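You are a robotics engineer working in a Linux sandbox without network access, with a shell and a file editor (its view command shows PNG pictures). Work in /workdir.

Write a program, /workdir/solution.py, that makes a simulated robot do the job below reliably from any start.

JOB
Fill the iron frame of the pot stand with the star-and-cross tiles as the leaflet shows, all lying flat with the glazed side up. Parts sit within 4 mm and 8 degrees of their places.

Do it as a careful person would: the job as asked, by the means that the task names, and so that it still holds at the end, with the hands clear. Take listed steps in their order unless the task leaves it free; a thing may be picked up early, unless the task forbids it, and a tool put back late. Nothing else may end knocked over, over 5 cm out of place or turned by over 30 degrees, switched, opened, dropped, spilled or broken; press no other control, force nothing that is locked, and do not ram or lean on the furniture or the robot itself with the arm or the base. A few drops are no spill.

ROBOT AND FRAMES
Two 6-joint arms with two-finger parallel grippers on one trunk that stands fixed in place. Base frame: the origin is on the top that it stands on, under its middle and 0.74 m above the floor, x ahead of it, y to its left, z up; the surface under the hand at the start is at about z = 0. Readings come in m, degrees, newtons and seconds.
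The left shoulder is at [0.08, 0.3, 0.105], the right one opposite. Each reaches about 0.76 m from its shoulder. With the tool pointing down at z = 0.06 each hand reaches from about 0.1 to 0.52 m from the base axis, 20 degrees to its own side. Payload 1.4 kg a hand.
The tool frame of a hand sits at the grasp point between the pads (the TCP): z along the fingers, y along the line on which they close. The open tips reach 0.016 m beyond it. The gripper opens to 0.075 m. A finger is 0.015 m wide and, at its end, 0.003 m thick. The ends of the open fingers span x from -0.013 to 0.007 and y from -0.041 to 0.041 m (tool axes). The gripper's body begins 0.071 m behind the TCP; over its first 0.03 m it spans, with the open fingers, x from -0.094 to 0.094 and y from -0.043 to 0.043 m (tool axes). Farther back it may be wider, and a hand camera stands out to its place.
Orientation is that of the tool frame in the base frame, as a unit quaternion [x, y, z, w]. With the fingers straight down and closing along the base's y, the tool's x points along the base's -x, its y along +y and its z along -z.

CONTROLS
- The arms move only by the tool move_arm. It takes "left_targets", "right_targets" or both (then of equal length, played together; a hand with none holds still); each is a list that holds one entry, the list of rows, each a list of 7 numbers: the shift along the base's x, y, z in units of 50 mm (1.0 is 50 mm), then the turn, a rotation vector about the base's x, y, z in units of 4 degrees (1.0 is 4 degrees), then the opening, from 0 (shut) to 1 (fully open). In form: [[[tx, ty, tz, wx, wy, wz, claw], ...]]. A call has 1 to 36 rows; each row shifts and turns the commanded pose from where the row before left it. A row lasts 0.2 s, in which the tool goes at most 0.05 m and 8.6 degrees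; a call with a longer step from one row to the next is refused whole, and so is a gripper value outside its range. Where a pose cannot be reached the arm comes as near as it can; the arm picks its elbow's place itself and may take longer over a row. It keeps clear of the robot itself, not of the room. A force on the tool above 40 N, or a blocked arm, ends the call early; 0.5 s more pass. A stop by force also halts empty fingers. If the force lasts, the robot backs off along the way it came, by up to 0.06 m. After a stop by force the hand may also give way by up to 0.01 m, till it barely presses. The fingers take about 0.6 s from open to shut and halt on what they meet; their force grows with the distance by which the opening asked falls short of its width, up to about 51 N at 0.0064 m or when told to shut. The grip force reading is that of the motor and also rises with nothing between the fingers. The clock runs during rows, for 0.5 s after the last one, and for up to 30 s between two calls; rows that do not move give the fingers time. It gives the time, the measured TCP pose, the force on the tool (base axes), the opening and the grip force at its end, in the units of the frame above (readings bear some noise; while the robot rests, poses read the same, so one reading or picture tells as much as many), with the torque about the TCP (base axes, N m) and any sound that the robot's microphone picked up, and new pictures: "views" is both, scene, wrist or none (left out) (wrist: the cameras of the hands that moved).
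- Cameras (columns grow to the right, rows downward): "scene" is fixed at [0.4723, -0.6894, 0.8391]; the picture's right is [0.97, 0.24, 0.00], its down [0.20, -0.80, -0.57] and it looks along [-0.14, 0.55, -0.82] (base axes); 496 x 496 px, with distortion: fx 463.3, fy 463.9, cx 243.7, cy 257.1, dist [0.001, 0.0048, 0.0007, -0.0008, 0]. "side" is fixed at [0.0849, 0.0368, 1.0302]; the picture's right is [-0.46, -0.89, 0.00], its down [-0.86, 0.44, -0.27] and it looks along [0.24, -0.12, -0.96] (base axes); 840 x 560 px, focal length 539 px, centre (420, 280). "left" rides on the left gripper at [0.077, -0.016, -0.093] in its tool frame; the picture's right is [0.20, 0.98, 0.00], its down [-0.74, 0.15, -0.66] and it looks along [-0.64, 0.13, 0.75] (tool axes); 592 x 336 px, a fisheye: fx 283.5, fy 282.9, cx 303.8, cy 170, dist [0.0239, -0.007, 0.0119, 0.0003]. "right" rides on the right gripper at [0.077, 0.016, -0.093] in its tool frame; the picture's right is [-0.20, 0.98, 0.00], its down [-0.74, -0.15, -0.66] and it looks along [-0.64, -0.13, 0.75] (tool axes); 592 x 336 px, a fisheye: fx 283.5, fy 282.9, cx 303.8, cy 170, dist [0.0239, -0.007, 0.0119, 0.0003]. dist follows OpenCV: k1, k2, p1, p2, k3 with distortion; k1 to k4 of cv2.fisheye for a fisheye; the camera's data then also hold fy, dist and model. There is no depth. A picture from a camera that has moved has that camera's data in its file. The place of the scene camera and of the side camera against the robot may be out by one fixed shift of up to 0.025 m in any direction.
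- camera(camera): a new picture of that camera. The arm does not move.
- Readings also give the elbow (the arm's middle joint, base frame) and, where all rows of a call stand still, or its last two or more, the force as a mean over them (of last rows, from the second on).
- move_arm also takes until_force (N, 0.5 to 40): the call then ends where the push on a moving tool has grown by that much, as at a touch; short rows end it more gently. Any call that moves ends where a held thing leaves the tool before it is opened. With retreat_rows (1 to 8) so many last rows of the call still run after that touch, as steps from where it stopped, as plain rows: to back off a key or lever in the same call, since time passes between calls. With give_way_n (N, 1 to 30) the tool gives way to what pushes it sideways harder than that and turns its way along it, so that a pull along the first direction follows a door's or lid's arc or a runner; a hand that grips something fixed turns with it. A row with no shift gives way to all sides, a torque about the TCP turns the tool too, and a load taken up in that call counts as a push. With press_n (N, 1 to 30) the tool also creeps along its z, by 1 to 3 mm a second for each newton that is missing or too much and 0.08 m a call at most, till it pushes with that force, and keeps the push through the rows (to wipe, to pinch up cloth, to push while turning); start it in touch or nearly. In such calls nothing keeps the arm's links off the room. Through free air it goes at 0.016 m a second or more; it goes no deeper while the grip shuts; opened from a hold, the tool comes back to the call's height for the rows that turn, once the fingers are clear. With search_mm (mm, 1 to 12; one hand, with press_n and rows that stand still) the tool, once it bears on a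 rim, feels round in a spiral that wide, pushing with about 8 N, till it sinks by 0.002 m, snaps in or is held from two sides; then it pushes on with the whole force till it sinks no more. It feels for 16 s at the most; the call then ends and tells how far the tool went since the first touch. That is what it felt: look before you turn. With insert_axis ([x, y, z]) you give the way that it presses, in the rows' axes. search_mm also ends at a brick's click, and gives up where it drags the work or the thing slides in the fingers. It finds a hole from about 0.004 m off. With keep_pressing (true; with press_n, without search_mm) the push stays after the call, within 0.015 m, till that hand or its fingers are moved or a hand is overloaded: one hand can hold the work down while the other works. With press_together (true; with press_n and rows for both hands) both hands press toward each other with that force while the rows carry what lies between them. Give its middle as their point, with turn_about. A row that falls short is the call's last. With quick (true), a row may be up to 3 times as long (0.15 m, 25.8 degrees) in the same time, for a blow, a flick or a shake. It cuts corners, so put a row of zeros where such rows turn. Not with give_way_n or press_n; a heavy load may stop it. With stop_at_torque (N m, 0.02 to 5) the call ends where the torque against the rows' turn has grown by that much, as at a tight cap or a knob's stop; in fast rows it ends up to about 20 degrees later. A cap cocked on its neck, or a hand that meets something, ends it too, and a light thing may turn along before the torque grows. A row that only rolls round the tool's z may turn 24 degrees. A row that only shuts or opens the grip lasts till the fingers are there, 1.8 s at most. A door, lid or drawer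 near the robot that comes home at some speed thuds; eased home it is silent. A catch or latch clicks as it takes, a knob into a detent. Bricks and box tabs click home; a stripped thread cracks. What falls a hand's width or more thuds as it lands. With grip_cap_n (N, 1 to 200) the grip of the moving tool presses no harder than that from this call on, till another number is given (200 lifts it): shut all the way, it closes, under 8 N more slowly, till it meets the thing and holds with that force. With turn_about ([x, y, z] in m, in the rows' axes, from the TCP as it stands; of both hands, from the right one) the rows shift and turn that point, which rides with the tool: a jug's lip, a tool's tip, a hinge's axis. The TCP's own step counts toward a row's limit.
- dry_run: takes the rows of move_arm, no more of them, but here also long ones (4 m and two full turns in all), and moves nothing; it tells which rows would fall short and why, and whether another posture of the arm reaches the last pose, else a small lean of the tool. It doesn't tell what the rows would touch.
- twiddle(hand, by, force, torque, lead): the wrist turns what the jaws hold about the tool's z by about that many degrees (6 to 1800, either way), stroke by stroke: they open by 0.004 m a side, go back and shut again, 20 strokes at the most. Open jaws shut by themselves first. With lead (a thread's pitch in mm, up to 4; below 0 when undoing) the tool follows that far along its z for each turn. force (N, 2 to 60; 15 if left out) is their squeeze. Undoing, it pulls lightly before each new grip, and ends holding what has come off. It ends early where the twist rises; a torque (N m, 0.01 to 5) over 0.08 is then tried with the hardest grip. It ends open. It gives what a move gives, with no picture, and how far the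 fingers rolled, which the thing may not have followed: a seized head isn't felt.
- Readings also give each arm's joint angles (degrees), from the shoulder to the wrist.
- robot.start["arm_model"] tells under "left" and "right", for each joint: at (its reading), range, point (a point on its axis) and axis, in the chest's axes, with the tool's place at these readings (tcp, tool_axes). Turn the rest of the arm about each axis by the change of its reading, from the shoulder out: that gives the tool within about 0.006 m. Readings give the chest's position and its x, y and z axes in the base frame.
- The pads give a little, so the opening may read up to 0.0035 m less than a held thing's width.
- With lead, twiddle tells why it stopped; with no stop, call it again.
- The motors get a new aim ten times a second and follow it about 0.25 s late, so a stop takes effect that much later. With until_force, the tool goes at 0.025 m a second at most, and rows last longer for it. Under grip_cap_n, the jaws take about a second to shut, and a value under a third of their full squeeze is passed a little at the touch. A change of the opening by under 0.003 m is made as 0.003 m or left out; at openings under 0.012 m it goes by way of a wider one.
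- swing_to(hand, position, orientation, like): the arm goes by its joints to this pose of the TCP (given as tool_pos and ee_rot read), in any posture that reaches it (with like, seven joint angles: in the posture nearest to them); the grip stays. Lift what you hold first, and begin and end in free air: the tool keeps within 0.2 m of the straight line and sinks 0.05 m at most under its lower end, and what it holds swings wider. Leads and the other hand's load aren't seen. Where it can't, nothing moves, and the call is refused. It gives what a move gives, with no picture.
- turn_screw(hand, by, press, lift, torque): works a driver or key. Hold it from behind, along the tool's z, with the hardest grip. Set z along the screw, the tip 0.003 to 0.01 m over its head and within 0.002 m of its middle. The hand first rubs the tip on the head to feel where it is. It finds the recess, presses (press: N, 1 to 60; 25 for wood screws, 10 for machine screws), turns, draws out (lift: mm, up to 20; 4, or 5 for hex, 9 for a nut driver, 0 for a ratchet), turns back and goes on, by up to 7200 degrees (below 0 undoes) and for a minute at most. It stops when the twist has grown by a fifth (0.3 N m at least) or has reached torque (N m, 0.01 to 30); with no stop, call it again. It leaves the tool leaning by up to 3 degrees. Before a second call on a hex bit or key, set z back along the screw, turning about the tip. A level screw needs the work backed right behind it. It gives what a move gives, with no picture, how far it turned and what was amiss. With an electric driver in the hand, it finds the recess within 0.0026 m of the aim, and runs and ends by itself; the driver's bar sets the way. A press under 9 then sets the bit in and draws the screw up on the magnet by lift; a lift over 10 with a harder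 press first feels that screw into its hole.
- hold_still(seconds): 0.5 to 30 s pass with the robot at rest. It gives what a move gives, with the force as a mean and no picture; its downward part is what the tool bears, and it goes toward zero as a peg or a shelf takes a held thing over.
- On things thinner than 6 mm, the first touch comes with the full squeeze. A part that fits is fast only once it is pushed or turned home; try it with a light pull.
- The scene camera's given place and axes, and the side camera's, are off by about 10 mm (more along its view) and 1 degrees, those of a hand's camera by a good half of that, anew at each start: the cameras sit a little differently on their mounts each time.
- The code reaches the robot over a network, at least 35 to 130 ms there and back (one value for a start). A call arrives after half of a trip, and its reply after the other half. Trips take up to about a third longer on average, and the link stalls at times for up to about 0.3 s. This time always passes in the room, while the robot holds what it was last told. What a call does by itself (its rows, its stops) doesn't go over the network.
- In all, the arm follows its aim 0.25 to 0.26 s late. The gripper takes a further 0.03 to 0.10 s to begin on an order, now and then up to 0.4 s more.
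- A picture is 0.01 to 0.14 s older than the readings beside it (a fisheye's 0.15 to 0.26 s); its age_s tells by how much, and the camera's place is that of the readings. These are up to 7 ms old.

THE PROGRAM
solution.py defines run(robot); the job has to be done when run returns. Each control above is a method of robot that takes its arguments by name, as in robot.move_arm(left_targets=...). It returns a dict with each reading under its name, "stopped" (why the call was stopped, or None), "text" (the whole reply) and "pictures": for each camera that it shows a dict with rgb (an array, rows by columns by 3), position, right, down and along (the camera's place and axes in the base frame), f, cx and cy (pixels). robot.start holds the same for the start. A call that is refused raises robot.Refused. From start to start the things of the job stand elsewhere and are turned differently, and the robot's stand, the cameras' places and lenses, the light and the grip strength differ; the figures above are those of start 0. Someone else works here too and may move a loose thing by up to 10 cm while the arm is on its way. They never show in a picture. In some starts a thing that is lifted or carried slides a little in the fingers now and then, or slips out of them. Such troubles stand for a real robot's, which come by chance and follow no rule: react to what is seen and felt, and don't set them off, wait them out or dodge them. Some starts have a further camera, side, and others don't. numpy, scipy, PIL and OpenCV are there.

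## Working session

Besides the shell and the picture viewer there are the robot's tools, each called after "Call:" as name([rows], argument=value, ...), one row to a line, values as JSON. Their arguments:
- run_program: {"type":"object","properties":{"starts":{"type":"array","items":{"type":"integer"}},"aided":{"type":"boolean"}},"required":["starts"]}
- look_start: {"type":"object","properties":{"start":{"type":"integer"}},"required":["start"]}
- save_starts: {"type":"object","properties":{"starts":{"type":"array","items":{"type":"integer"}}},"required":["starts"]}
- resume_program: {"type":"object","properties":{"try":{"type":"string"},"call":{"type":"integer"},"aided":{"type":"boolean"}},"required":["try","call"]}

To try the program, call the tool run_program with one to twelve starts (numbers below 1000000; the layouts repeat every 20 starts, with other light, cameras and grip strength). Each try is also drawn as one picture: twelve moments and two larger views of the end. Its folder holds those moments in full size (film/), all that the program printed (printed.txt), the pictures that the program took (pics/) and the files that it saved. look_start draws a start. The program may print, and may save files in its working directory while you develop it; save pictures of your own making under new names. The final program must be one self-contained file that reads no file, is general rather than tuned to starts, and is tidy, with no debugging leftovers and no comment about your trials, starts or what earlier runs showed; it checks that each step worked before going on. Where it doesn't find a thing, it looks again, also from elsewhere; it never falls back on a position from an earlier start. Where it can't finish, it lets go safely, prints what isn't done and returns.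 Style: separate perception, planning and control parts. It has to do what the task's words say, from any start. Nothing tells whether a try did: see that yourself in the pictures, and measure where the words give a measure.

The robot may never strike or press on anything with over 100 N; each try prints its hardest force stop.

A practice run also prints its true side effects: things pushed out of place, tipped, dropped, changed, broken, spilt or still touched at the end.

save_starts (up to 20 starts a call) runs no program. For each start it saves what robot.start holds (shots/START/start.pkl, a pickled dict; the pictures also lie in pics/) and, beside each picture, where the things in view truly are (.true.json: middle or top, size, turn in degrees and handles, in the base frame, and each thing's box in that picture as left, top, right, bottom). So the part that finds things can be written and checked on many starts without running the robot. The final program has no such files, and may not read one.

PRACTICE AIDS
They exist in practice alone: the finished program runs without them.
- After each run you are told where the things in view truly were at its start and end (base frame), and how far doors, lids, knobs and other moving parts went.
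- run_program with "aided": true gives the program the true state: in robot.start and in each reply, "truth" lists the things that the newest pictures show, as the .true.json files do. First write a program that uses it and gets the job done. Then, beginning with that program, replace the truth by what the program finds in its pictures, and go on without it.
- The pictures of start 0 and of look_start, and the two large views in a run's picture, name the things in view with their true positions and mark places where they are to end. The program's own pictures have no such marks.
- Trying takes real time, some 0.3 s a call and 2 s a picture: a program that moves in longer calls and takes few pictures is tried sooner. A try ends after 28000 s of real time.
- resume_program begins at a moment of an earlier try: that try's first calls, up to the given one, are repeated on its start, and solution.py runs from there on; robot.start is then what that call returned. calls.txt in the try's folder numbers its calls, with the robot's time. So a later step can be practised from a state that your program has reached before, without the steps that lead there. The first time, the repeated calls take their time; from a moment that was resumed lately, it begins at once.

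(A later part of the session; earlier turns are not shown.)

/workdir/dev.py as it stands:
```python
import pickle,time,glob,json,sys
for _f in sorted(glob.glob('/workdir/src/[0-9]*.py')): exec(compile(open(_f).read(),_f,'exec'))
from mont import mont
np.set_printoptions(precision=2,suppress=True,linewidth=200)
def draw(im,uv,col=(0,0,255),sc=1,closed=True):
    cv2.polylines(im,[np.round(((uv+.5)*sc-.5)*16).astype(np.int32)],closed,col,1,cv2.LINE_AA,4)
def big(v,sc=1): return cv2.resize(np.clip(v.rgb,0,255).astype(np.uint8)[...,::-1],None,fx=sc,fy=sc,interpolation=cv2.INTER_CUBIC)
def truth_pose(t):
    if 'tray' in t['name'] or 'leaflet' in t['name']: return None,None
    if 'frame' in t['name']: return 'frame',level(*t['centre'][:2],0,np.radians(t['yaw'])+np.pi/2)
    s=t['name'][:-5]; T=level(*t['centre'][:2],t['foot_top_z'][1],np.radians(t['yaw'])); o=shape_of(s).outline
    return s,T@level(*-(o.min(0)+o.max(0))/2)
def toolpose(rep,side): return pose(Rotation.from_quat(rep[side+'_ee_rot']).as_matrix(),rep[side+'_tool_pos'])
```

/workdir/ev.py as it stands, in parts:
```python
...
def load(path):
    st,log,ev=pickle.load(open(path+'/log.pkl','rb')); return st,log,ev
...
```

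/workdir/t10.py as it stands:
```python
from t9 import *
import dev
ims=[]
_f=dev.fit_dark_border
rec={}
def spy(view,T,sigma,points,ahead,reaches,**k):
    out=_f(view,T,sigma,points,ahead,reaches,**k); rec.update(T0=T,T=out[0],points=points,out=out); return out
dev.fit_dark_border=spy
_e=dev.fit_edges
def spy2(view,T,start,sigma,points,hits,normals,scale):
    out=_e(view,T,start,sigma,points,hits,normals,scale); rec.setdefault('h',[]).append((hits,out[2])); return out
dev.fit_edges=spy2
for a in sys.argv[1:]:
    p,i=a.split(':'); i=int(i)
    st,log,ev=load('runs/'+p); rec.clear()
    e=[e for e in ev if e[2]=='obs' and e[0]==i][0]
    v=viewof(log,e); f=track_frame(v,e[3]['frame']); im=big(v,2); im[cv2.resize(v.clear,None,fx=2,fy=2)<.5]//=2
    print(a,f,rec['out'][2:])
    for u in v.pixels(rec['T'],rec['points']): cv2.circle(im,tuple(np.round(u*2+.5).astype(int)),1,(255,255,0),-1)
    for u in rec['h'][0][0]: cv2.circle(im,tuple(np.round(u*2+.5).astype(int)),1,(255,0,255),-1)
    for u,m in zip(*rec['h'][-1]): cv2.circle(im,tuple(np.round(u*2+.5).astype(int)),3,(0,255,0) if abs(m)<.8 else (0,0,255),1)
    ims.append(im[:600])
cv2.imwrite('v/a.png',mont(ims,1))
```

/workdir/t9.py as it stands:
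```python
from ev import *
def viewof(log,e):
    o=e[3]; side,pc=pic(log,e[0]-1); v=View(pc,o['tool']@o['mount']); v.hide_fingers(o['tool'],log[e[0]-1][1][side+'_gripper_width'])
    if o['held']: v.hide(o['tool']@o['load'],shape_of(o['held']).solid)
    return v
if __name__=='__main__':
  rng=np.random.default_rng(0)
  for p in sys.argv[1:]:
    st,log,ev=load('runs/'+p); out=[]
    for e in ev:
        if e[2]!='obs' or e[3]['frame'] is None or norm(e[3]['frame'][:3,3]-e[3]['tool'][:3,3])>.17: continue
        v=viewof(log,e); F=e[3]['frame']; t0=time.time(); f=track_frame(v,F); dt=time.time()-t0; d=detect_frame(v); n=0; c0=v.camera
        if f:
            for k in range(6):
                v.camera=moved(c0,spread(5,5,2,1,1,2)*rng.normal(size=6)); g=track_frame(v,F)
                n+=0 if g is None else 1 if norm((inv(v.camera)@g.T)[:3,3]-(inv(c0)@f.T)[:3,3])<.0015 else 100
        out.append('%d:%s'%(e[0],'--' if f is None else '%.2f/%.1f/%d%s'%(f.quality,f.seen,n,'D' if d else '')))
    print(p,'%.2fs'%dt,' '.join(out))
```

View /workdir/runs/007_start2/film.png

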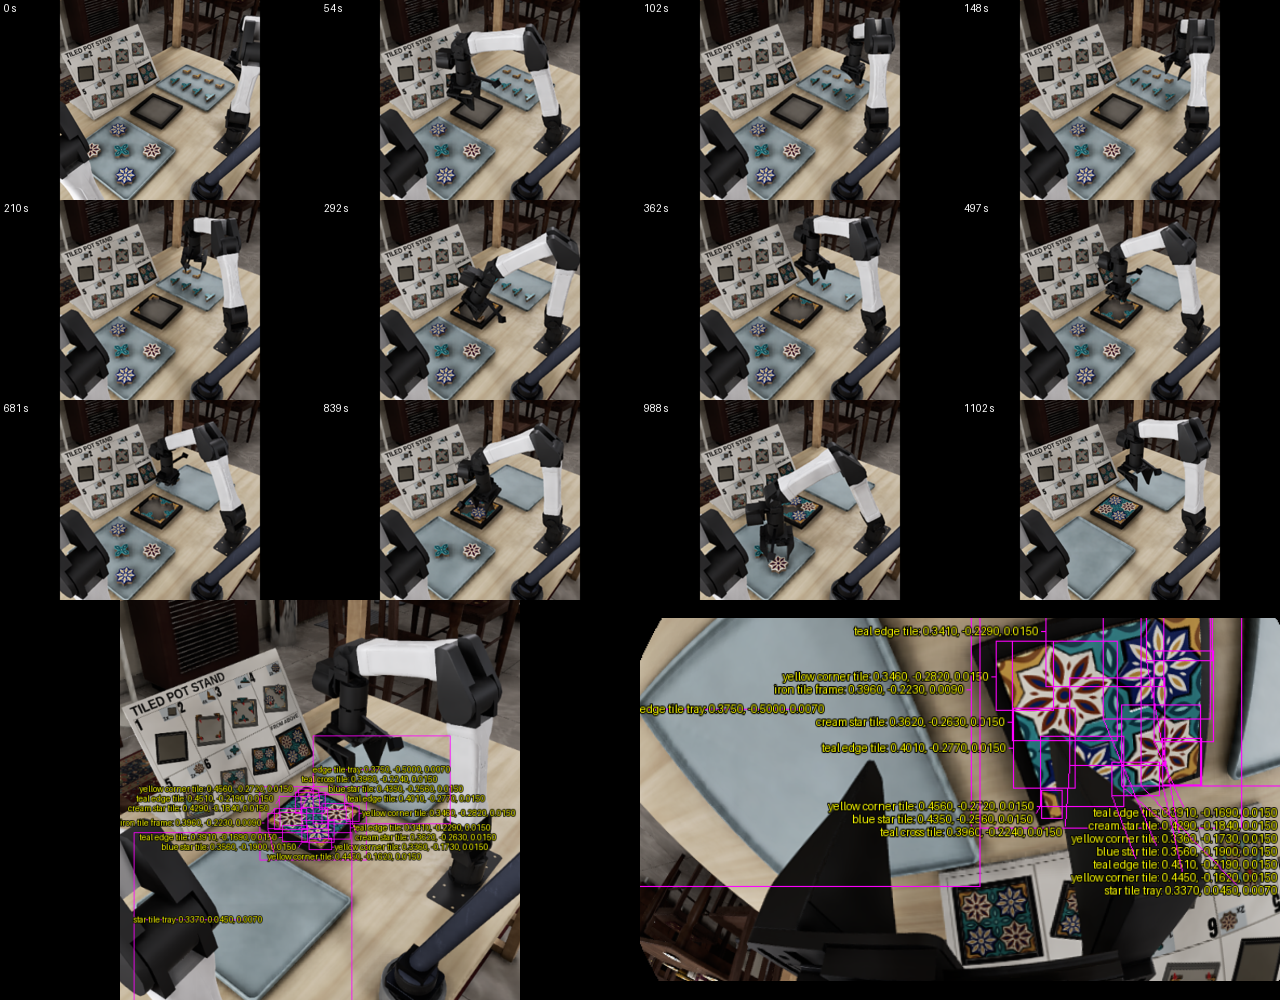

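```bash
cd /workdir && python ev.py 007_start2 | cut -c1-220
```

```text
0 0s == survey 
4   survey l [350.1 164.8 126. ] err [1.7 0.2 2.7] tcr0.93/1.0 cst0.96/1.0 cst0.96/1.0 
6   survey l [258.4  48.2 120.3] err [-1.1  0.6  3. ] tcr0.94/0.9 cst0.96/1.0 bst0.96/0.8 bst0.94/0.8 
6 18s == park left
11   survey r [ 304.9 -505.4  125.4] err [ 0.7  1.3 -4.6] ted0.97/0.8 ted0.96/1.0 ted0.95/1.0 yco0.91/1.0 yco0.91/1.0 yco0.91/1.0 
13   survey r [ 376.2 -344.9  127.7] err [ 2.3  1.4 -4.8] ted0.91/1.0 yco0.96/1.0 yco0.95/1.0 yco0.91/1.0 
15   survey r [ 350.2 -166.4  123.2] err [ 0.5  0.8 -4.1] frame1.00/0.7 tcr0.86/1.0 
17   survey r [ 453.6 -157.1  127.5] err [ 0.4  0.8 -3.9] bst0.95/1.0 
19   survey r [ 474.5 -359.1  123.7] err [ 4.9  1.4 -4.4] ted0.91/0.8 ted0.92/1.0 yco0.94/1.0 yco0.92/1.0 
21   survey r [ 401.7 -540.6  124.3] err [ 1.8  1.2 -4.9] ted0.96/0.9 yco0.94/1.0 yco0.90/0.8 yco0.86/1.0 
23   survey r [ 222.8 -434.   125.5] err [ 1.6  1.2 -4.3] ted0.95/1.0 yco0.95/1.0 yco0.93/1.0 yco0.89/1.0 
23 89s == pick  right yellow corner lean0 cost0.5
25   see r [ 283.8 -550.    59. ] err [-1.5  0.8 -6. ] yco0.91/1.0 yco0.96/1.0 
28   see r [ 282.8 -551.9   42.3] err [-2.2  0.7 -6.5] yco0.91/1.0 yco0.95/1.0 
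32   pick r [ 282.3 -551.4   32.1] err [-1.2  1.3 -5.6] yco0.86/0.9 yco0.95/0.7 ted0.95/1.0 
35   see_held r [ 281.6 -551.9   59.2] err [-1.   1.4 -4.6] ted0.94/1.0 ted0.96/1.0 yco*0.90/0.6 load [18.8  5.   9.7] w8.6
35 109s == lay  right yellow corner lean0 cost0.5
37   see_held r [ 456.2 -171.5   67.5] err [ 3.3  1.  -3.6] frame1.00/0.6 yco*0.90/0.6 load [19.2  5.3  8.5] w8.4
40   see_held r [ 452.6 -169.5   50.5] err [ 3.8  0.9 -3.7] frame1.00/0.6 yco*0.89/0.6 load [19.3  5.3  8.3] w8.4
50   see_held r [ 453.1 -170.2   42. ] err [ 3.8  0.9 -3.7] frame1.00/0.6 yco*0.90/0.6 load [19.4  5.4  8.2] w8.4
56   see_held r [ 457.8 -163.8   36.8] err [ 3.8  0.8 -3.8] frame1.00/0.6 yco*0.89/0.6 load [19.6  5.4  8. ] w8.4
56 136s == let_go right 
61   see r [ 456.4 -164.2   57.8] err [ 3.   0.5 -3.6] frame1.00/0.8 yco0.92/1.0 
61 142s == pick  right yellow corner lean0 cost0.4
63   see r [ 334.2 -565.6   55.2] err [-0.2  1.4 -5.4] yco0.81/1.0 yco0.83/1.0 
66   see r [ 336.2 -563.2   41.5] err [-1.4  1.5 -6.2] yco0.80/1.0 yco0.82/1.0 
73   pick r [ 338.9 -562.9   32.1] err [-1.6  1.3 -6.6] yco0.83/1.0 yco0.80/1.0 
77   pick r [ 337.  -562.1   31.2] err [-1.6  1.1 -6.8] yco0.88/0.9 yco0.81/1.0 
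80   see_held r [ 337.7 -561.3   57.8] err [-3.1  1.2 -6.8] yco0.82/1.0 yco*0.90/0.6 load [17.  -5.4 12.6] w8.6
80 167s == lay  right yellow corner lean0 cost0.4
83   see_held r [ 464.2 -271.1   70.9] err [ 2.6  1.2 -4.6] frame1.00/0.7 yco*0.84/0.6 load [17.7 -5.2 12. ] w8.4
85   see_held r [ 464.7 -265.7   54.4] err [ 2.4  1.3 -4.3] frame1.00/0.7 yco*0.86/0.6 load [18.1 -5.1 10.9] w8.4
87   see_held r [ 465.  -267.8   51.5] err [ 2.4  1.3 -4.1] frame0.99/0.7 yco*0.87/0.6 load [18.9 -5.   9.3] w8.4
92   see_held r [ 465.5 -265.8   43.4] err [ 2.1  1.2 -4.2] frame0.99/0.7 yco*0.88/0.6 load [19.4 -4.9  8.4] w8.4
98   see_held r [ 470.5 -270.3   36.7] err [ 1.9  1.3 -4.1] frame1.00/0.7 yco*0.87/0.6 load [19.3 -4.9  8.6] w8.4
98 196s == let_go right 
103   see r [ 471.  -270.1   62.8] err [ 1.3  1.3 -4.1] frame1.00/0.8 yco0.93/1.0 yco0.96/1.0 
103 202s == pick  right yellow corner lean16 cost0.6
106   see r [ 410.1 -556.6   64.7] err [ 1.9  1.6 -4.7] yco0.94/1.0 yco0.73/1.0 
109   see r [ 406.7 -563.9   41.2] err [ 1.9  1.7 -4.8] yco0.88/1.0 yco0.92/1.0 
116   pick r [ 405.6 -561.9   29.8] err [ 0.7  1.5 -4.9] yco0.93/1.0 
119   see_held r [ 405.8 -561.8   58.9] err [-0.4  1.6 -5. ] yco0.73/1.0 load [17.5 -5.   3. ] w8.4
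119 227s == lay  right yellow corner lean16 cost0.6
121   see_held r [ 351.8 -296.9   68.8] err [ 5.3  0.9 -4.1] frame1.00/0.5 ted0.93/1.0 yco*0.90/0.5 load [19.5 -4.9  2.5] w8.4
124   see_held r [ 353.9 -291.3   49.2] err [ 5.4  1.  -4.2] frame1.00/0.5 yco*0.89/0.6 load [18.  -5.3  6.2] w8.4
129   see_held r [ 351.  -293.1   52.9] err [ 5.6  1.  -4.2] frame1.00/0.6 yco*0.88/0.6 load [17.1 -5.4  7.8] w8.4
134   see_held r [ 350.1 -292.    48.4] err [ 5.9  0.9 -4.2] frame0.99/0.7 yco*0.88/0.6 load [16.8 -5.4  8.5] w8.4
139   see_held r [ 345.3 -297.5   38.3] err [ 6.2  1.2 -4.2] frame0.98/0.7 ted0.93/1.0 yco*0.87/0.6 load [17.  -5.4  8. ] w8.4
139 252s == let_go right 
144   see r [ 344.7 -297.4   61.7] err [ 5.7  1.2 -4. ] frame0.99/0.7 yco0.92/1.0 yco0.85/1.0 
144 259s == pick  right yellow corner lean24 cost0.8
146   see r [ 483.3 -549.9   61.8] err [ 5.2  1.6 -3.9] yco0.92/1.0 ted0.94/1.0 
151   see r [ 485.7 -553.7   40.2] err [ 5.1  1.5 -3.8] yco0.89/1.0 ted0.91/1.0 
155   pick r [ 483.9 -553.7   29.7] err [ 5.3  1.5 -3.8] yco0.86/0.8 ted0.92/1.0 
158   see_held r [ 481.2 -552.    49. ] err [ 4.4  1.5 -3.7] ted0.94/1.0 yco*0.90/0.5 load [17.3  5.1 -0.5] w8.4
158 278s == lay  right yellow corner lean24 cost0.8
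161   see_held r [ 338.2 -166.6   63.6] err [ 7.6  1.3 -4. ] frame0.98/0.8 yco0.87/1.0 yco*0.86/0.5 load [17.   4.9  0.1] w8.4
165   see_held r [ 342.1 -170.7   48.7] err [ 7.3  1.1 -3.8] frame0.99/0.7 yco0.84/1.0 yco*0.87/0.5 load [17.2  5.  -0.1] w8.4
169   see_held r [ 342.2 -171.6   40.5] err [ 7.1  1.1 -3.8] frame0.96/0.7 yco0.85/1.0 yco*0.87/0.5 load [17.3  5.  -0.2] w8.4
172   see_held r [ 335.9 -167.    37.2] err [ 7.   1.1 -3.8] frame0.91/0.7 yco0.88/1.0 yco*0.85/0.5 load [17.   5.   0.1] w8.4
172 298s == let_go right 
177   see r [ 336.5 -166.7   63. ] err [ 6.8  0.8 -4. ] frame0.99/0.8 yco0.90/1.0 yco0.87/1.0 yco0.88/1.0 
177 304s == pick  right teal edge lean0 cost0.0
179   see r [ 343.5 -452.9   55.3] err [ 0.8  1.1 -4. ] ted0.93/1.0 ted0.95/1.0 
183   see r [ 343.6 -444.1   43.5] err [ 0.2  1.3 -4.2] ted0.93/1.0 ted0.95/1.0 
188   pick r [ 343.6 -442.9   29.1] err [-1.5  1.5 -4.5] ted0.89/0.9 ted0.96/0.8 
190   pick r [ 343.1 -443.6   30.7] err [-1.9  1.6 -4.8] ted0.88/0.9 ted0.96/0.8 
193   see_held r [ 341.7 -442.9   59.8] err [-2.3  1.4 -5. ] ted0.98/0.4 ted*0.89/0.8 load [18.7  0.1 10. ] w19.0
193 326s == lay  right teal edge lean0 cost0.0
195   see_held r [ 407.  -277.3   67.9] err [ 2.7  0.9 -4. ] frame0.96/0.7 yco0.91/0.9 yco0.94/1.0 ted*0.88/0.8 load [18.7  0.  10.1] w19.0
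201   see_held r [ 399.1 -273.3   52.5] err [ 2.7  0.8 -3.9] frame0.98/0.6 yco0.93/1.0 yco0.93/1.0 ted*0.88/0.8 load [18.6  0.  10.1] w19.0
203   see_held r [ 401.  -273.1   53.1] err [ 2.7  0.9 -3.8] frame0.96/0.7 yco0.94/1.0 yco0.94/1.0 ted*0.88/0.8 load [18.6  0.  10.1] w19.0
209   see_held r [ 401.  -273.5   45. ] err [ 2.5  0.8 -3.9] frame0.96/0.6 yco0.93/1.0 yco0.93/1.0 ted*0.88/0.8 load [18.6  0.  10.1] w18.8
214   see_held r [ 400.9 -280.    36.5] err [ 2.9  0.9 -3.8] frame0.97/0.6 yco0.93/1.0 yco0.94/1.0 ted*0.86/0.8 load [18.6  0.  10.2] w18.8
214 352s == let_go right 
219   see r [ 401.1 -280.1   63.5] err [ 2.9  0.9 -3.8]  
219 358s == search  
221   search r [ 376.7 -343.8  123.8] err [ 2.1  1.1 -3.7] ted0.95/1.0 
221 362s == pick  right teal edge lean0 cost0.0
223   see r [ 274.4 -441.8   60.7] err [ 0.9  1.5 -3.8] frame0.98/0.3 yco0.93/1.0 ted0.92/1.0 ted0.96/1.0 
226   see r [ 274.5 -446.6   42.9] err [ 0.7  1.6 -3.8] frame1.00/0.3 ted0.92/1.0 ted0.96/1.0 
229   pick r [ 275.  -445.8   30.9] err [-0.3  1.4 -4.3] frame0.90/0.5 ted0.89/0.9 ted0.97/0.5 
232   see_held r [ 275.3 -445.5   61. ] err [-0.1  1.4 -4.4] frame0.98/0.6 ted*0.89/0.8 load [20.  -0.3  8.3] w19.0
232 382s == lay  right teal edge lean0 cost0.0
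234   see_held r [ 387.6 -161.7   63.3] err [ 4.4  0.8 -4.2] frame1.00/0.6 yco0.94/0.7 ted*0.85/0.8 load [19.6 -0.2  8.9] w19.0
240   see_held r [ 390.2 -178.6   49.6] err [ 4.6  0.8 -4.2] frame1.00/0.7 yco0.93/1.0 ted*0.84/0.8 load [19.5 -0.2  9. ] w19.0
244   see_held r [ 390.5 -178.8   43.9] err [ 4.4  0.9 -4.3] frame1.00/0.7 yco0.93/1.0 ted*0.83/0.8 load [19.4 -0.2  9.1] w18.8
249   see_held r [ 390.  -172.3   35.9] err [ 4.5  0.9 -4.1] frame1.00/0.6 yco0.93/1.0 ted*0.80/0.8 load [19.5 -0.2  9.2] w18.8
249 406s == let_go right 
254   see r [ 389.7 -172.3   62.7] err [ 5.   0.6 -3.9] frame1.00/0.7 ted0.87/1.0 yco0.93/1.0 yco0.93/1.0 ted0.94/1.0 
254 412s == pick  right teal edge lean0 cost0.0
256   see r [ 401.  -276.3   62.1] err [ 4.4  1.1 -3.8] ted0.94/1.0 
258   see r [ 401.  -278.3   45.5] err [ 4.4  1.3 -3.8] ted0.93/1.0 
263   pick r [ 400.3 -278.5   31.8] err [ 2.8  1.3 -3.8] frame0.88/0.6 yco0.92/1.0 yco0.95/1.0 ted0.72/0.9 ted0.86/0.9 
266   see_held r [ 401.5 -278.    61.8] err [ 2.5  1.  -3.8] frame0.97/0.6 yco0.94/1.0 yco0.90/1.0 ted*0.89/0.8 load [18.2 -0.   8.3] w18.8
266 432s == lay  right teal edge lean0 cost0.0
268   see_held r [ 347.8 -229.4   60.1] err [ 1.6  0.9 -3.7] frame1.00/0.7 yco0.93/1.0 yco0.86/1.0 ted0.91/1.0 ted*0.88/0.8 load [18.2  0.1  8. ] w18.8
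271   see_held r [ 345.8 -230.7   49. ] err [ 1.1  1.  -3.9] frame1.00/0.6 yco0.87/1.0 yco0.93/1.0 ted0.93/0.9 ted*0.88/0.8 load [18.2  0.1  8. ] w18.8
279   see_held r [ 346.4 -231.9   44.3] err [ 1.6  1.  -3.8] frame1.00/0.6 yco0.93/1.0 yco0.83/1.0 ted0.94/0.9 ted*0.88/0.8 load [18.2  0.1  8. ] w18.8
285   see_held r [ 340.1 -233.3   36.5] err [ 1.6  1.1 -3.9] frame1.00/0.6 yco0.81/1.0 yco0.85/1.0 ted0.94/0.8 ted*0.87/0.8 load [18.2  0.1  7.9] w18.8
285 455s == let_go right 
290   see r [ 340.2 -232.4   64.9] err [ 1.2  0.9 -4.1] frame1.00/0.7 ted0.93/1.0 yco0.93/1.0 yco0.81/1.0 yco0.94/1.0 
290 461s == pick  right teal edge lean8 cost0.3
292   see r [ 413.9 -443.7   62.5] err [ 1.9  1.1 -4.5] ted0.92/1.0 ted0.96/1.0 
295   see r [ 412.1 -446.9   42.2] err [ 2.   1.3 -4.2] ted0.93/1.0 ted0.95/1.0 
302   pick r [ 411.1 -447.1   29.4] err [ 1.2  1.4 -4.4] ted0.88/0.9 ted0.97/0.8 
305   pick r [ 412.  -446.3   31.6] err [ 0.7  1.4 -4.5] ted0.89/0.9 ted0.97/0.8 
308   see_held r [ 409.3 -445.4   59.6] err [ 0.7  1.4 -4.5] ted*0.89/0.8 load [19.5 -0.1  8.2] w18.8
308 484s == lay  right teal edge lean8 cost0.3
310   see_held r [ 400.4 -274.7   66.4] err [ 3.3  0.8 -3.8] frame0.95/0.7 yco0.94/1.0 yco0.94/1.0 ted0.94/1.0 ted*0.87/0.8 load [19.4 -0.   8.4] w18.8
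313   see_held r [ 399.6 -272.4   53.5] err [ 3.6  0.9 -3.7] frame0.96/0.7 yco0.93/1.0 yco0.95/1.0 ted0.89/1.0 ted*0.86/0.8 load [19.4 -0.   8.4] w18.8
317   see_held r [ 400.7 -273.    45.4] err [ 3.3  0.9 -3.7] frame0.96/0.7 yco0.94/1.0 yco0.93/1.0 ted0.88/1.0 ted*0.84/0.8 load [19.4 -0.   8.5] w18.8
323   see_held r [ 400.6 -279.6   37.3] err [ 3.5  0.9 -3.6] frame0.97/0.6 yco0.93/1.0 yco0.94/1.0 ted0.84/0.9 ted*0.84/0.8 load [19.4 -0.1  8.4] w18.8
323 505s == let_go right 
328   see r [ 399.7 -279.8   61.9] err [ 3.5  0.9 -3.6]  
328 512s == search  
330   search r [ 376.4 -343.6  125.2] err [ 2.9  1.  -3.5] ted0.95/1.0 
330 516s == pick  right teal edge lean0 cost0.0
332   see r [ 400.  -273.5   63.2] err [ 2.9  1.2 -3.9] frame0.87/0.7 yco0.93/1.0 yco0.91/1.0 ted0.79/1.0 yco0.97/0.9 ted0.94/1.0 
337   see r [ 401.8 -278.6   44.3] err [ 2.8  1.3 -4. ] ted0.93/1.0 
344   pick r [ 401.9 -279.2   32.6] err [ 2.7  1.1 -4. ] frame0.85/0.6 yco0.92/1.0 yco0.93/1.0 ted0.95/0.3 ted0.74/0.9 ted0.86/0.9 
347   see_held r [ 401.8 -279.4   62.5] err [ 2.5  0.9 -3.8] frame0.97/0.7 yco0.91/0.9 yco0.94/1.0 ted0.95/1.0 ted*0.89/0.8 load [19.1  0.1  9.3] w19.0
347 541s == lay  right teal edge lean0 cost0.0
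349   see_held r [ 401.9 -274.1   63.4] err [ 2.9  0.9 -3.7] frame0.97/0.7 yco0.89/1.0 yco0.94/1.0 ted0.95/1.0 ted*0.89/0.8 load [19.1  0.2  9.3] w19.0
355   see_held r [ 401.8 -273.5   51.6] err [ 3.   0.9 -3.8] frame0.96/0.7 yco0.93/1.0 yco0.93/1.0 ted0.95/1.0 ted*0.88/0.8 load [19.1  0.1  9.2] w18.8
357   see_held r [ 399.9 -273.8   51.5] err [ 2.9  0.9 -3.8] frame0.96/0.7 yco0.94/1.0 yco0.93/1.0 ted0.95/1.0 ted*0.89/0.8 load [19.1  0.1  9.2] w18.8
363   see_held r [ 399.3 -274.4   43.1] err [ 2.4  0.9 -3.7] frame0.97/0.6 yco0.94/1.0 yco0.94/1.0 ted0.93/1.0 ted*0.88/0.8 load [19.1  0.1  9.3] w18.8
368   see_held r [ 400.6 -279.9   36.7] err [ 3.   0.9 -3.6] frame0.97/0.6 yco0.93/1.0 yco0.94/1.0 ted0.90/0.8 ted*0.88/0.8 load [19.1  0.   9.5] w18.8
368 564s == let_go right 
373   see r [ 400.7 -280.1   65.2] err [ 3.   0.9 -3.6]  
373 570s == search  
375   search r [ 376.6 -344.5  124.1] err [ 1.7  1.3 -3.8] ted0.95/1.0 
375 575s == pick  right teal edge lean0 cost0.0
377   see r [ 398.2 -272.2   66.2] err [ 3.2  1.  -3.4] ted0.94/1.0 
379   see r [ 401.2 -276.2   44.2] err [ 3.3  1.1 -3.8] ted0.93/1.0 
383   pick r [ 400.6 -277.8   31.3] err [ 2.8  1.1 -3.9] frame0.86/0.6 yco0.91/1.0 yco0.93/1.0 ted0.95/0.3 ted0.87/0.9 
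387   pick r [ 400.2 -278.7   32.7] err [ 2.6  0.9 -3.9] frame0.86/0.6 yco0.92/1.0 yco0.93/1.0 ted0.86/0.9 
390   see_held r [ 398.3 -279.4   62.2] err [ 2.6  0.8 -3.8] frame0.97/0.7 yco0.94/1.0 yco0.89/1.0 ted0.95/1.0 ted*0.89/0.8 load [18.2 -0.   9.2] w18.8
390 600s == lay  right teal edge lean0 cost0.0
392   see_held r [ 398.9 -276.9   62.5] err [ 2.8  0.8 -3.8] frame0.99/0.7 yco0.94/1.0 yco0.89/1.0 ted0.95/1.0 ted*0.89/0.8 load [18.1 -0.   9.3] w18.8
394   see_held r [ 401.4 -275.1   51.8] err [ 2.9  0.8 -3.6] frame0.97/0.6 yco0.94/1.0 yco0.93/1.0 ted0.95/1.0 ted*0.89/0.8 load [18.1 -0.   9.3] w18.8
398   see_held r [ 401.7 -275.1   44.6] err [ 2.8  0.8 -3.7] frame0.96/0.6 yco0.94/1.0 yco0.93/1.0 ted0.95/1.0 ted*0.89/0.8 load [18.2  0.   9.2] w18.8
403   see_held r [ 400.3 -281.2   36. ] err [ 3.1  0.8 -3.6] frame0.97/0.6 yco0.93/1.0 yco0.95/1.0 ted0.89/0.8 ted*0.89/0.8 load [18.2 -0.   9.2] w18.8
403 614s == let_go right 
408   see r [ 400.6 -281.    62.2] err [ 3.1  0.8 -3.6]  
408 621s == search  
410   search r [ 376.7 -344.4  124. ] err [ 2.3  1.2 -3.9] ted0.95/1.0 
410 625s == pick  right teal edge lean0 cost0.0
412   see r [ 398.7 -273.9   64.7] err [ 2.4  1.3 -4. ] frame0.90/0.7 yco0.93/1.0 yco0.94/1.0 ted0.84/1.0 yco0.97/0.8 ted0.94/1.0 
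415   see r [ 400.9 -279.    44.6] err [ 2.5  1.3 -4. ] ted0.92/1.0 
419   pick r [ 400.4 -279.9   31.8] err [ 2.5  1.  -4.1] frame0.86/0.6 yco0.92/1.0 yco0.94/1.0 ted0.74/0.8 ted0.86/0.9 
422   see_held r [ 398.7 -280.6   62.6] err [ 2.6  0.9 -3.8] frame0.96/0.7 yco0.93/1.0 yco0.87/1.0 ted0.95/1.0 ted*0.90/0.8 load [19.2  0.   8.4] w18.8
422 648s == lay  right teal edge lean0 cost0.0
424   see_held r [ 399.6 -274.9   62.1] err [ 3.   0.9 -3.7] frame0.98/0.7 yco0.94/1.0 yco0.91/1.0 ted0.95/1.0 ted*0.90/0.8 load [19.1  0.   8.4] w18.8
426   see_held r [ 402.1 -273.1   51.2] err [ 3.   0.8 -3.7] frame0.96/0.7 yco0.93/1.0 yco0.94/1.0 ted0.95/1.0 ted*0.90/0.8 load [19.1  0.   8.4] w18.8
430   see_held r [ 400.9 -272.5   43. ] err [ 2.7  0.8 -3.6] frame0.95/0.7 yco0.94/1.0 yco0.92/1.0 ted0.92/1.0 ted*0.89/0.8 load [19.1 -0.   8.4] w18.8
434   see_held r [ 400.9 -279.8   36.5] err [ 2.9  0.8 -3.6] frame0.97/0.6 yco0.93/1.0 yco0.94/1.0 ted0.86/0.9 ted*0.89/0.8 load [19.1  0.   8.4] w18.8
434 662s == let_go right 
439   see r [ 400.6 -280.2   65.8] err [ 2.9  1.3 -3.9] frame0.83/0.7 ted0.94/1.0 yco0.94/1.0 yco0.93/1.0 ted0.77/1.0 yco0.96/1.0 
439 668s == pick  right teal edge lean8 cost0.8
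441   see r [ 465.8 -424.4   63.2] err [ 2.7  1.4 -3.8] ted0.94/1.0 
446   see r [ 468.  -427.8   42.9] err [ 2.9  1.3 -3.8] ted0.94/1.0 
450   pick r [ 466.8 -427.    30.7] err [ 2.9  1.6 -3.6] ted0.93/1.0 
453   see_held r [ 467.3 -427.1   59.2] err [ 2.9  1.5 -3.7] frame1.00/0.2 ted*0.94/0.8 load [20.6  5.2 10.8] w8.4
453 686s == lay  right teal edge lean8 cost0.8
455   see_held r [ 458.3 -234.7   60.5] err [ 2.4  0.8 -3.6] frame1.00/0.5 ted0.96/0.7 ted0.97/0.5 ted0.92/1.0 yco0.93/1.0 ted*0.94/0.8 load [20.7  5.1 10.8] w8.4
458   see_held r [ 459.8 -235.7   47.1] err [ 2.1  0.7 -3.4] frame1.00/0.5 ted0.97/0.6 ted0.97/0.5 ted0.92/1.0 yco0.95/1.0 ted*0.93/0.8 load [20.6  5.1 10.8] w8.4
462   see_held r [ 460.2 -237.4   48.9] err [ 2.1  0.8 -3.3] frame1.00/0.5 ted0.97/0.6 ted0.97/0.5 ted0.92/1.0 yco0.94/1.0 ted*0.93/0.8 load [20.6  5.1 10.9] w8.4
468   see_held r [ 459.7 -237.    40.6] err [ 1.7  0.7 -3.1] frame1.00/0.5 ted0.97/0.6 ted0.97/0.5 ted0.93/1.0 yco0.95/1.0 ted*0.92/0.8 load [20.6  5.1 11. ] w8.4
472   see_held r [ 466.2 -236.9   37.5] err [ 2.1  0.8 -3.2] frame1.00/0.5 ted0.95/0.7 ted0.97/0.6 ted0.92/1.0 yco0.96/1.0 ted*0.92/0.8 load [20.6  5.1 11. ] w8.4
472 712s == let_go right 
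477   see r [ 467.  -236.3   62.7] err [ 2.2  0.8 -3.5] frame1.00/0.6 ted0.94/1.0 yco0.88/1.0 ted0.97/0.6 ted0.91/1.0 yco0.92/0.5 
477 719s == pick  right blue star lean8 cost0.5
480   see r [223.2 101.9  67.2] err [-0.4  1.1 -3.1] bst0.95/0.9 cst0.97/0.2 
483   see r [236.9 102.8  42.2] err [-0.9  1.1 -3.2] bst0.94/1.0 cst0.95/0.6 
490   pick r [237.5 100.9  29.8] err [-1.5  1.  -3.3] bst0.94/1.0 cst0.95/0.5 
493   pick r [238.5 101.5  31.3] err [-1.6  0.9 -3.2] bst0.94/1.0 cst0.95/0.5 
496   see_held r [239.5 102.   58.1] err [-1.9  0.9 -3.1] cst0.95/0.6 bst*0.93/0.9 load [19.5  0.2 12.5] w48.8
496 752s == lay  right blue star lean8 cost0.5
498   see_held r [ 430.1 -231.    63.4] err [ 1.   1.2 -3.7] frame1.00/0.4 yco0.91/0.7 ted0.93/0.3 yco0.94/0.9 ted0.95/1.0 yco0.95/0.6 bst*0.93/0.9 load [19.5  0.1 12.5] w48.8
504   see_held r [ 435.  -239.7   49. ] err [ 0.6  1.3 -4. ] frame1.00/0.4 ted0.93/0.6 yco0.86/0.6 yco0.95/0.9 ted0.95/1.0 yco0.89/0.4 yco0.96/0.3 bst*0.93/0.9 load [19.5  0.1 12.5] w48.8
509   see_held r [ 435.5 -239.4   53.7] err [ 0.9  1.2 -3.9] frame1.00/0.4 yco0.85/0.5 ted0.93/0.7 yco0.93/1.0 ted0.95/1.0 yco0.85/0.4 yco0.97/0.4 bst*0.93/0.9 load [19.5  0.1 12.5] w48.8
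514   see_held r [ 434.3 -239.7   50.1] err [ 0.7  1.3 -3.9] frame1.00/0.5 yco0.84/0.6 ted0.93/0.6 yco0.94/1.0 ted0.95/1.0 yco0.85/0.4 yco0.97/0.3 bst*0.93/0.9 load [19.5  0.1 12.5] w48.8
517   see_held r [ 434.9 -239.8   51.6] err [ 0.7  1.3 -3.8] frame1.00/0.4 yco0.86/0.6 ted0.93/0.6 yco0.95/1.0 ted0.95/1.0 yco0.85/0.4 yco0.97/0.3 bst*0.93/0.9 load [19.5  0.1 12.5] w48.8
525   see_held r [ 435.2 -240.1   45.3] err [ 0.8  1.2 -3.8] frame1.00/0.5 ted0.95/0.6 yco0.86/0.7 yco0.95/0.9 ted0.95/1.0 yco0.89/0.4 yco0.96/0.3 bst*0.93/0.9 load [19.5  0.1 12.5] w48.8
531   see_held r [ 436.7 -241.4   41.3] err [ 0.9  1.1 -3.9] frame0.99/0.5 ted0.96/0.4 yco0.87/0.6 ted0.93/0.7 yco0.94/0.9 ted0.95/1.0 yco0.88/0.6 bst*0.93/0.9 load [19.5  0.1 12.5] w48.8
531 793s == let_go right 
536   see r [ 434.6 -242.5   65. ] err [ 0.5  1.3 -4. ] frame1.00/0.6 bst0.95/1.0 ted0.93/1.0 yco0.93/1.0 ted0.95/0.8 ted0.96/0.8 yco0.94/1.0 ted0.95/1.0 yco0.73/0.5 
536 799s == pick  right blue star lean16 cost0.6
538   see r [447.  -25.5  66.8] err [ 2.7  0.8 -3.6] frame0.91/0.4 yco0.93/1.0 bst0.95/1.0 cst0.91/1.0 
541   see r [447.3 -24.9  42.6] err [ 2.4  0.6 -3.8] frame0.94/0.4 yco0.93/1.0 ted0.95/0.3 bst0.94/1.0 cst0.91/0.9 
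545   pick r [446.3 -26.2  31.4] err [ 2.7  0.5 -3.9] frame0.92/0.4 yco0.90/1.0 bst0.93/1.0 cst0.92/0.8 
548   see_held r [446.  -26.4  57.4] err [ 2.7  0.6 -3.7] frame0.87/0.4 yco0.91/1.0 ted0.84/0.7 cst0.93/1.0 bst*0.92/0.9 load [18.5 -0.   4. ] w48.8
548 818s == lay  right blue star lean16 cost0.6
550   see_held r [ 363. -218.   64.] err [ 3.   1.  -4.1] frame0.99/0.5 yco0.91/0.6 bst0.94/0.9 yco0.95/1.0 ted0.89/1.0 yco0.74/1.0 bst*0.93/0.9 load [18.6  0.   3.8] w48.8
556   see_held r [ 356.9 -215.6   51.3] err [ 3.4  1.  -4. ] frame0.99/0.5 ted0.94/0.4 yco0.89/0.6 bst0.96/0.8 yco0.94/1.0 ted0.90/1.0 yco0.93/1.0 bst*0.93/0.9 load [18.6  0.   3.8] w48.8
561   see_held r [ 357.2 -213.2   48.2] err [ 3.3  1.1 -4.2] frame0.99/0.5 ted0.94/0.5 yco0.87/0.7 bst0.95/0.7 yco0.95/1.0 ted0.90/1.0 yco0.93/0.3 yco0.94/0.9 bst*0.93/0.9 load [18.6  0.   3.8] w48.8
566   see_held r [ 357.8 -213.1   50. ] err [ 3.3  1.1 -4.2] frame0.99/0.5 ted0.93/0.5 yco0.88/0.7 bst0.95/0.7 yco0.92/1.0 ted0.89/1.0 yco0.95/0.3 yco0.94/0.9 bst*0.93/0.9 load [18.6  0.   3.8] w48.8
574   see_held r [ 357.7 -213.2   44.4] err [ 3.   1.  -4.4] frame0.99/0.5 ted0.90/0.5 yco0.83/0.7 bst0.95/0.7 yco0.93/1.0 ted0.89/1.0 yco0.94/0.4 yco0.92/0.9 bst*0.93/0.9 load [18.6  0.   3.8] w48.8
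580   see_held r [ 355.6 -210.4   42.8] err [ 3.   1.1 -4.4] frame0.99/0.5 ted0.82/0.7 yco0.86/0.5 bst0.95/0.7 yco0.92/1.0 ted0.90/1.0 yco0.94/0.6 yco0.93/0.8 bst*0.93/0.9 load [18.6  0.   3.8] w48.8
580 856s == let_go right 
585   see r [ 354.2 -210.9   62.9] err [ 2.7  0.9 -4.2] frame0.99/0.6 bst0.94/1.0 ted0.94/1.0 yco0.93/0.9 ted0.97/0.3 bst0.96/0.5 yco0.95/1.0 ted0.93/0.7 ted0.89/1.0 
585 862s == pick  right cream star lean0 cost0.0
587   see r [286.2 -37.9  59.1] err [-0.4  0.3 -3.7] frame0.92/0.6 yco0.89/1.0 cst0.95/0.9 
591   see r [272.6 -35.4  43. ] err [-0.5  0.4 -3.8] cst0.94/1.0 
595   pick r [273.1 -35.3  31.4] err [-0.3  0.5 -3.8] cst0.93/1.0 
598   see_held r [274.2 -36.1  59. ] err [ 0.   0.4 -3.6] frame0.92/0.7 yco0.86/1.0 cst*0.93/0.9 load [18.6  0.1  9.2] w48.8
598 882s == lay  right cream star lean0 cost0.0
600   see_held r [ 377.4 -295.3   64.2] err [ 3.5  0.8 -3.8] frame1.00/0.3 bst0.94/0.6 yco0.79/1.0 cst*0.94/0.9 load [18.7  0.2  9. ] w48.8
606   see_held r [ 362.  -279.4   49.9] err [ 3.9  0.9 -3.5] frame1.00/0.4 ted0.94/0.5 bst0.93/1.0 yco0.74/1.0 cst*0.94/0.9 load [18.7  0.1  9.1] w48.8
615   see_held r [ 362.  -278.4   48.3] err [ 3.9  1.  -3.6] frame1.00/0.4 ted0.94/0.5 bst0.93/1.0 yco0.76/1.0 cst*0.94/0.9 load [18.7  0.1  9.1] w48.8
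617   see_held r [ 363.5 -279.8   52. ] err [ 3.9  1.1 -3.5] frame1.00/0.4 ted0.94/0.5 bst0.93/1.0 yco0.82/1.0 cst*0.94/0.9 load [18.7  0.1  9.1] w48.8
622   see_held r [ 361.8 -278.2   50.5] err [ 3.6  1.  -3.5] frame1.00/0.4 ted0.94/0.4 bst0.93/1.0 yco0.74/1.0 cst*0.94/0.9 load [18.7  0.1  9.1] w48.8
628   see_held r [ 362.4 -278.6   44.4] err [ 3.4  1.  -3.6] frame1.00/0.4 ted0.94/0.5 bst0.93/1.0 cst*0.94/0.9 load [18.7  0.1  9.1] w48.8
632   see_held r [ 361.9 -279.4   40.9] err [ 3.5  1.  -3.6] frame1.00/0.4 ted0.94/0.5 bst0.93/1.0 yco0.76/1.0 cst*0.94/0.9 load [18.7  0.1  9.1] w48.8
632 924s == let_go right 
637   see r [ 361.6 -279.4   62.5] err [ 3.5  0.7 -3.9] frame1.00/0.5 cst0.94/1.0 ted0.81/0.8 bst0.94/1.0 yco0.78/1.0 
637 930s == plan_relay  
637 930s == park right
640   plan_relay l [252.9  44.  126.4] err [-0.5  0.6  2.9] tcr0.94/0.8 
641 940s == pick  left cream star lean0 cost0.4
643   see l [437.1 128.5  62. ] err [0.  0.2 3. ] cst0.95/1.0 
646   see l [435.9 127.8  42.7] err [0.2 0.2 2.9] cst0.95/1.0 
650   pick l [434.3 126.4  31.6] err [-0.1  0.2  2.9] cst0.94/1.0 
653   see_held l [434.8 126.3  56.7] err [-0.1  0.2  2.9] cst*0.93/0.9 load [20.2 -0.2  9.2] w48.8
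653 956s == set_down  left cream star lean0 cost0.4
655   see_held l [264.6  39.5  59.4] err [-0.9  0.5  3.1] tcr0.95/0.9 cst*0.94/0.9 load [20.3 -0.1 10.2] w48.8
657 964s == let_go left 
662   see l [264.1  40.4  63.3] err [-0.8  0.7  3. ] cst0.95/1.0 tcr0.96/1.0 
662 970s == pick  right cream star lean0 cost0.0
662 970s == park left
665   see r [256.3  26.9  61.3] err [ 3.1  0.1 -3.7] cst0.95/1.0 
668   see r [266.7  25.   42.8] err [ 3.1  0.  -3.6] cst0.95/1.0 
674   pick r [266.   23.4  31.5] err [ 2.9  0.1 -3.6] cst0.94/1.0 
679   pick r [264.3  25.   32.1] err [ 3.   0.1 -3.5] cst0.94/1.0 
682   see_held r [264.3  24.2  59.2] err [ 2.9  0.3 -3.5] tcr0.87/0.4 cst*0.94/0.9 load [19.2  0.   8.9] w48.8
682 1000s == lay  right cream star lean0 cost0.0
684   see_held r [ 425.7 -205.1   57.5] err [ 3.1  0.4 -3.6] frame0.99/0.5 bst0.95/0.8 ted0.87/0.6 yco0.95/0.5 bst0.95/0.9 ted0.94/0.8 cst*0.94/0.9 load [19.3  0.   8.8] w48.8
690   see_held r [ 429.2 -205.4   48.5] err [ 3.5  0.6 -3.6] frame0.99/0.5 bst0.95/0.9 ted0.90/0.8 bst0.94/1.0 yco0.83/0.4 ted0.95/0.6 cst*0.94/0.9 load [19.3 -0.   8.8] w48.8
695   see_held r [ 430.5 -205.1   49.3] err [ 3.6  0.6 -3.6] frame0.99/0.5 bst0.95/0.9 ted0.91/0.8 bst0.94/1.0 yco0.82/0.4 ted0.95/0.6 cst*0.94/0.9 load [19.3  0.   8.8] w48.8
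700   see_held r [ 430.2 -205.7   48.8] err [ 3.6  0.6 -3.6] frame0.99/0.5 bst0.94/0.9 ted0.90/0.8 bst0.94/1.0 yco0.77/0.4 ted0.95/0.6 cst*0.94/0.9 load [19.3  0.   8.8] w48.8
705   see_held r [ 430.4 -207.    48.7] err [ 3.6  0.7 -3.6] frame0.99/0.5 bst0.94/0.9 ted0.89/0.9 bst0.94/1.0 ted0.96/0.6 yco0.84/0.4 cst*0.94/0.9 load [19.3  0.   8.8] w48.8
710   see_held r [ 429.7 -206.    49.2] err [ 3.5  0.6 -3.6] frame0.99/0.5 bst0.94/0.9 ted0.90/0.8 bst0.94/1.0 ted0.95/0.6 yco0.82/0.4 cst*0.94/0.9 load [19.3  0.   8.8] w48.8
719   see_held r [ 429.8 -205.9   42.9] err [ 3.2  0.6 -3.7] frame0.99/0.5 bst0.94/0.9 ted0.90/0.8 yco0.89/0.6 bst0.94/1.0 ted0.96/0.6 yco0.90/0.4 cst*0.94/0.9 load [19.3  0.   8.9] w48.8
725   see_held r [ 429.7 -203.1   40. ] err [ 3.5  0.7 -3.7] frame0.99/0.5 bst0.95/0.9 ted0.89/0.8 bst0.94/1.0 ted0.94/0.5 yco0.91/0.4 cst*0.93/0.9 load [19.3  0.   8.8] w48.8
725 1052s == let_go right 
730   see r [ 429.6 -203.    61. ] err [ 3.3  0.7 -3.7] frame1.00/0.5 cst0.95/1.0 ted0.84/1.0 bst0.94/1.0 ted0.87/1.0 bst0.95/1.0 ted0.94/1.0 yco0.86/1.0 
730 1058s == pick  right teal cross lean16 cost0.6
732   see r [356.1  39.3  63.8] err [ 2.8  0.7 -4. ] tcr0.94/1.0 
734   see r [359.3  37.4  43.2] err [ 2.8  0.7 -4. ] tcr0.93/1.0 
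738   pick r [360.2  35.   31.3] err [ 2.7  0.5 -4.3] tcr0.90/1.0 
741   see_held r [360.4  34.5  59.9] err [ 2.7  0.5 -4.3] tcr*0.90/0.9 load [19.5  0.   3.9] w18.8
741 1075s == lay  right teal cross lean16 cost0.6
743   see_held r [ 412.5 -223.5   64. ] err [ 4.8  1.  -3.7] frame1.00/0.5 bst0.96/0.3 cst0.96/0.5 cst0.93/0.6 ted0.81/1.0 yco0.95/0.9 tcr*0.89/0.9 load [19.5 -0.   3.8] w18.8
745   see_held r [ 414.1 -226.    49.2] err [ 4.6  1.  -3.8] frame1.00/0.5 bst0.94/0.4 cst0.94/0.7 bst0.95/0.3 cst0.92/0.7 ted0.75/0.9 ted0.85/1.0 yco0.94/0.7 tcr*0.89/0.9 load [19.5  0.   3.8] w18.8
751   see_held r [ 413.9 -226.4   44.3] err [ 4.3  0.9 -3.7] frame1.00/0.5 bst0.93/0.4 cst0.94/0.7 bst0.96/0.3 cst0.92/0.7 ted0.85/1.0 ted0.77/1.0 yco0.90/0.6 tcr*0.89/0.9 load [19.5  0.   3.8] w18.8
753   see_held r [ 414.3 -225.2   42.4] err [ 4.6  1.  -3.8] frame1.00/0.5 cst0.94/0.7 bst0.94/0.4 ted0.97/0.3 bst0.96/0.3 cst0.91/0.7 ted0.78/1.0 ted0.86/1.0 yco0.93/0.6 tcr*0.89/0.9 load [19.5  0.1  3.7] w18.8
753 1092s == let_go right 
758   see r [ 415.  -225.6   62.3] err [ 4.4  1.  -3.7] frame1.00/0.5 tcr0.93/1.0 bst0.95/0.9 cst0.95/0.9 ted0.88/1.0 cst0.93/0.6 ted0.81/1.0 ted0.75/0.9 
758 1099s == park right
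```

```bash
cd /workdir && cat > t11.py <<'E'
from ev import *
for p in sys.argv[1:]:
    st,log,ev=load('runs/'+p)
    print(p,[e[0] for e in ev if e[2]=='obs' and e[3]['frame'] is not None and norm(e[3]['frame'][:2,3]-e[3]['tool'][:2,3])<.12 and not any(s[0]=='frame' for s in e[3]['seen'])])
E
python t11.py 007_start{2,7,14,1}; sed -i 's/big(v,2)/big(v,SC)/; s/fx=2,fy=2/fx=SC,fy=SC/; s/u\*2+.5/u*SC+.5*(SC-1)/g; s/im\[:600\]/im[:290*SC]/; s/mont(ims,1)/mont(ims,3-SC)/; s/^ims=\[\]/ims=[];SC=1 if len(sys.argv)>4 else 2/' t10.py; sed -i "s/    print(a,f,rec\['out'\]\[2:\])/    if 'out' not in rec: print(a,'nolines'); ims.append(im[:290*SC]); continue\n    print(a,f is not None,[int(x) for x in rec['out'][2:]])/" t10.py; python t10.py 007_start2:219 007_start2:258 007_start7:168
```

```text
007_start2 [17, 219, 221, 256, 258, 328, 337, 373, 375, 377, 379, 408, 415]
007_start7 [168]
007_start14 [79, 321]
007_start1 [23, 425]
007_start2:219 False [75, 29, 107]
007_start2:258 False [60, 38, 102]
007_start7:168 False [86, 25, 116]
```

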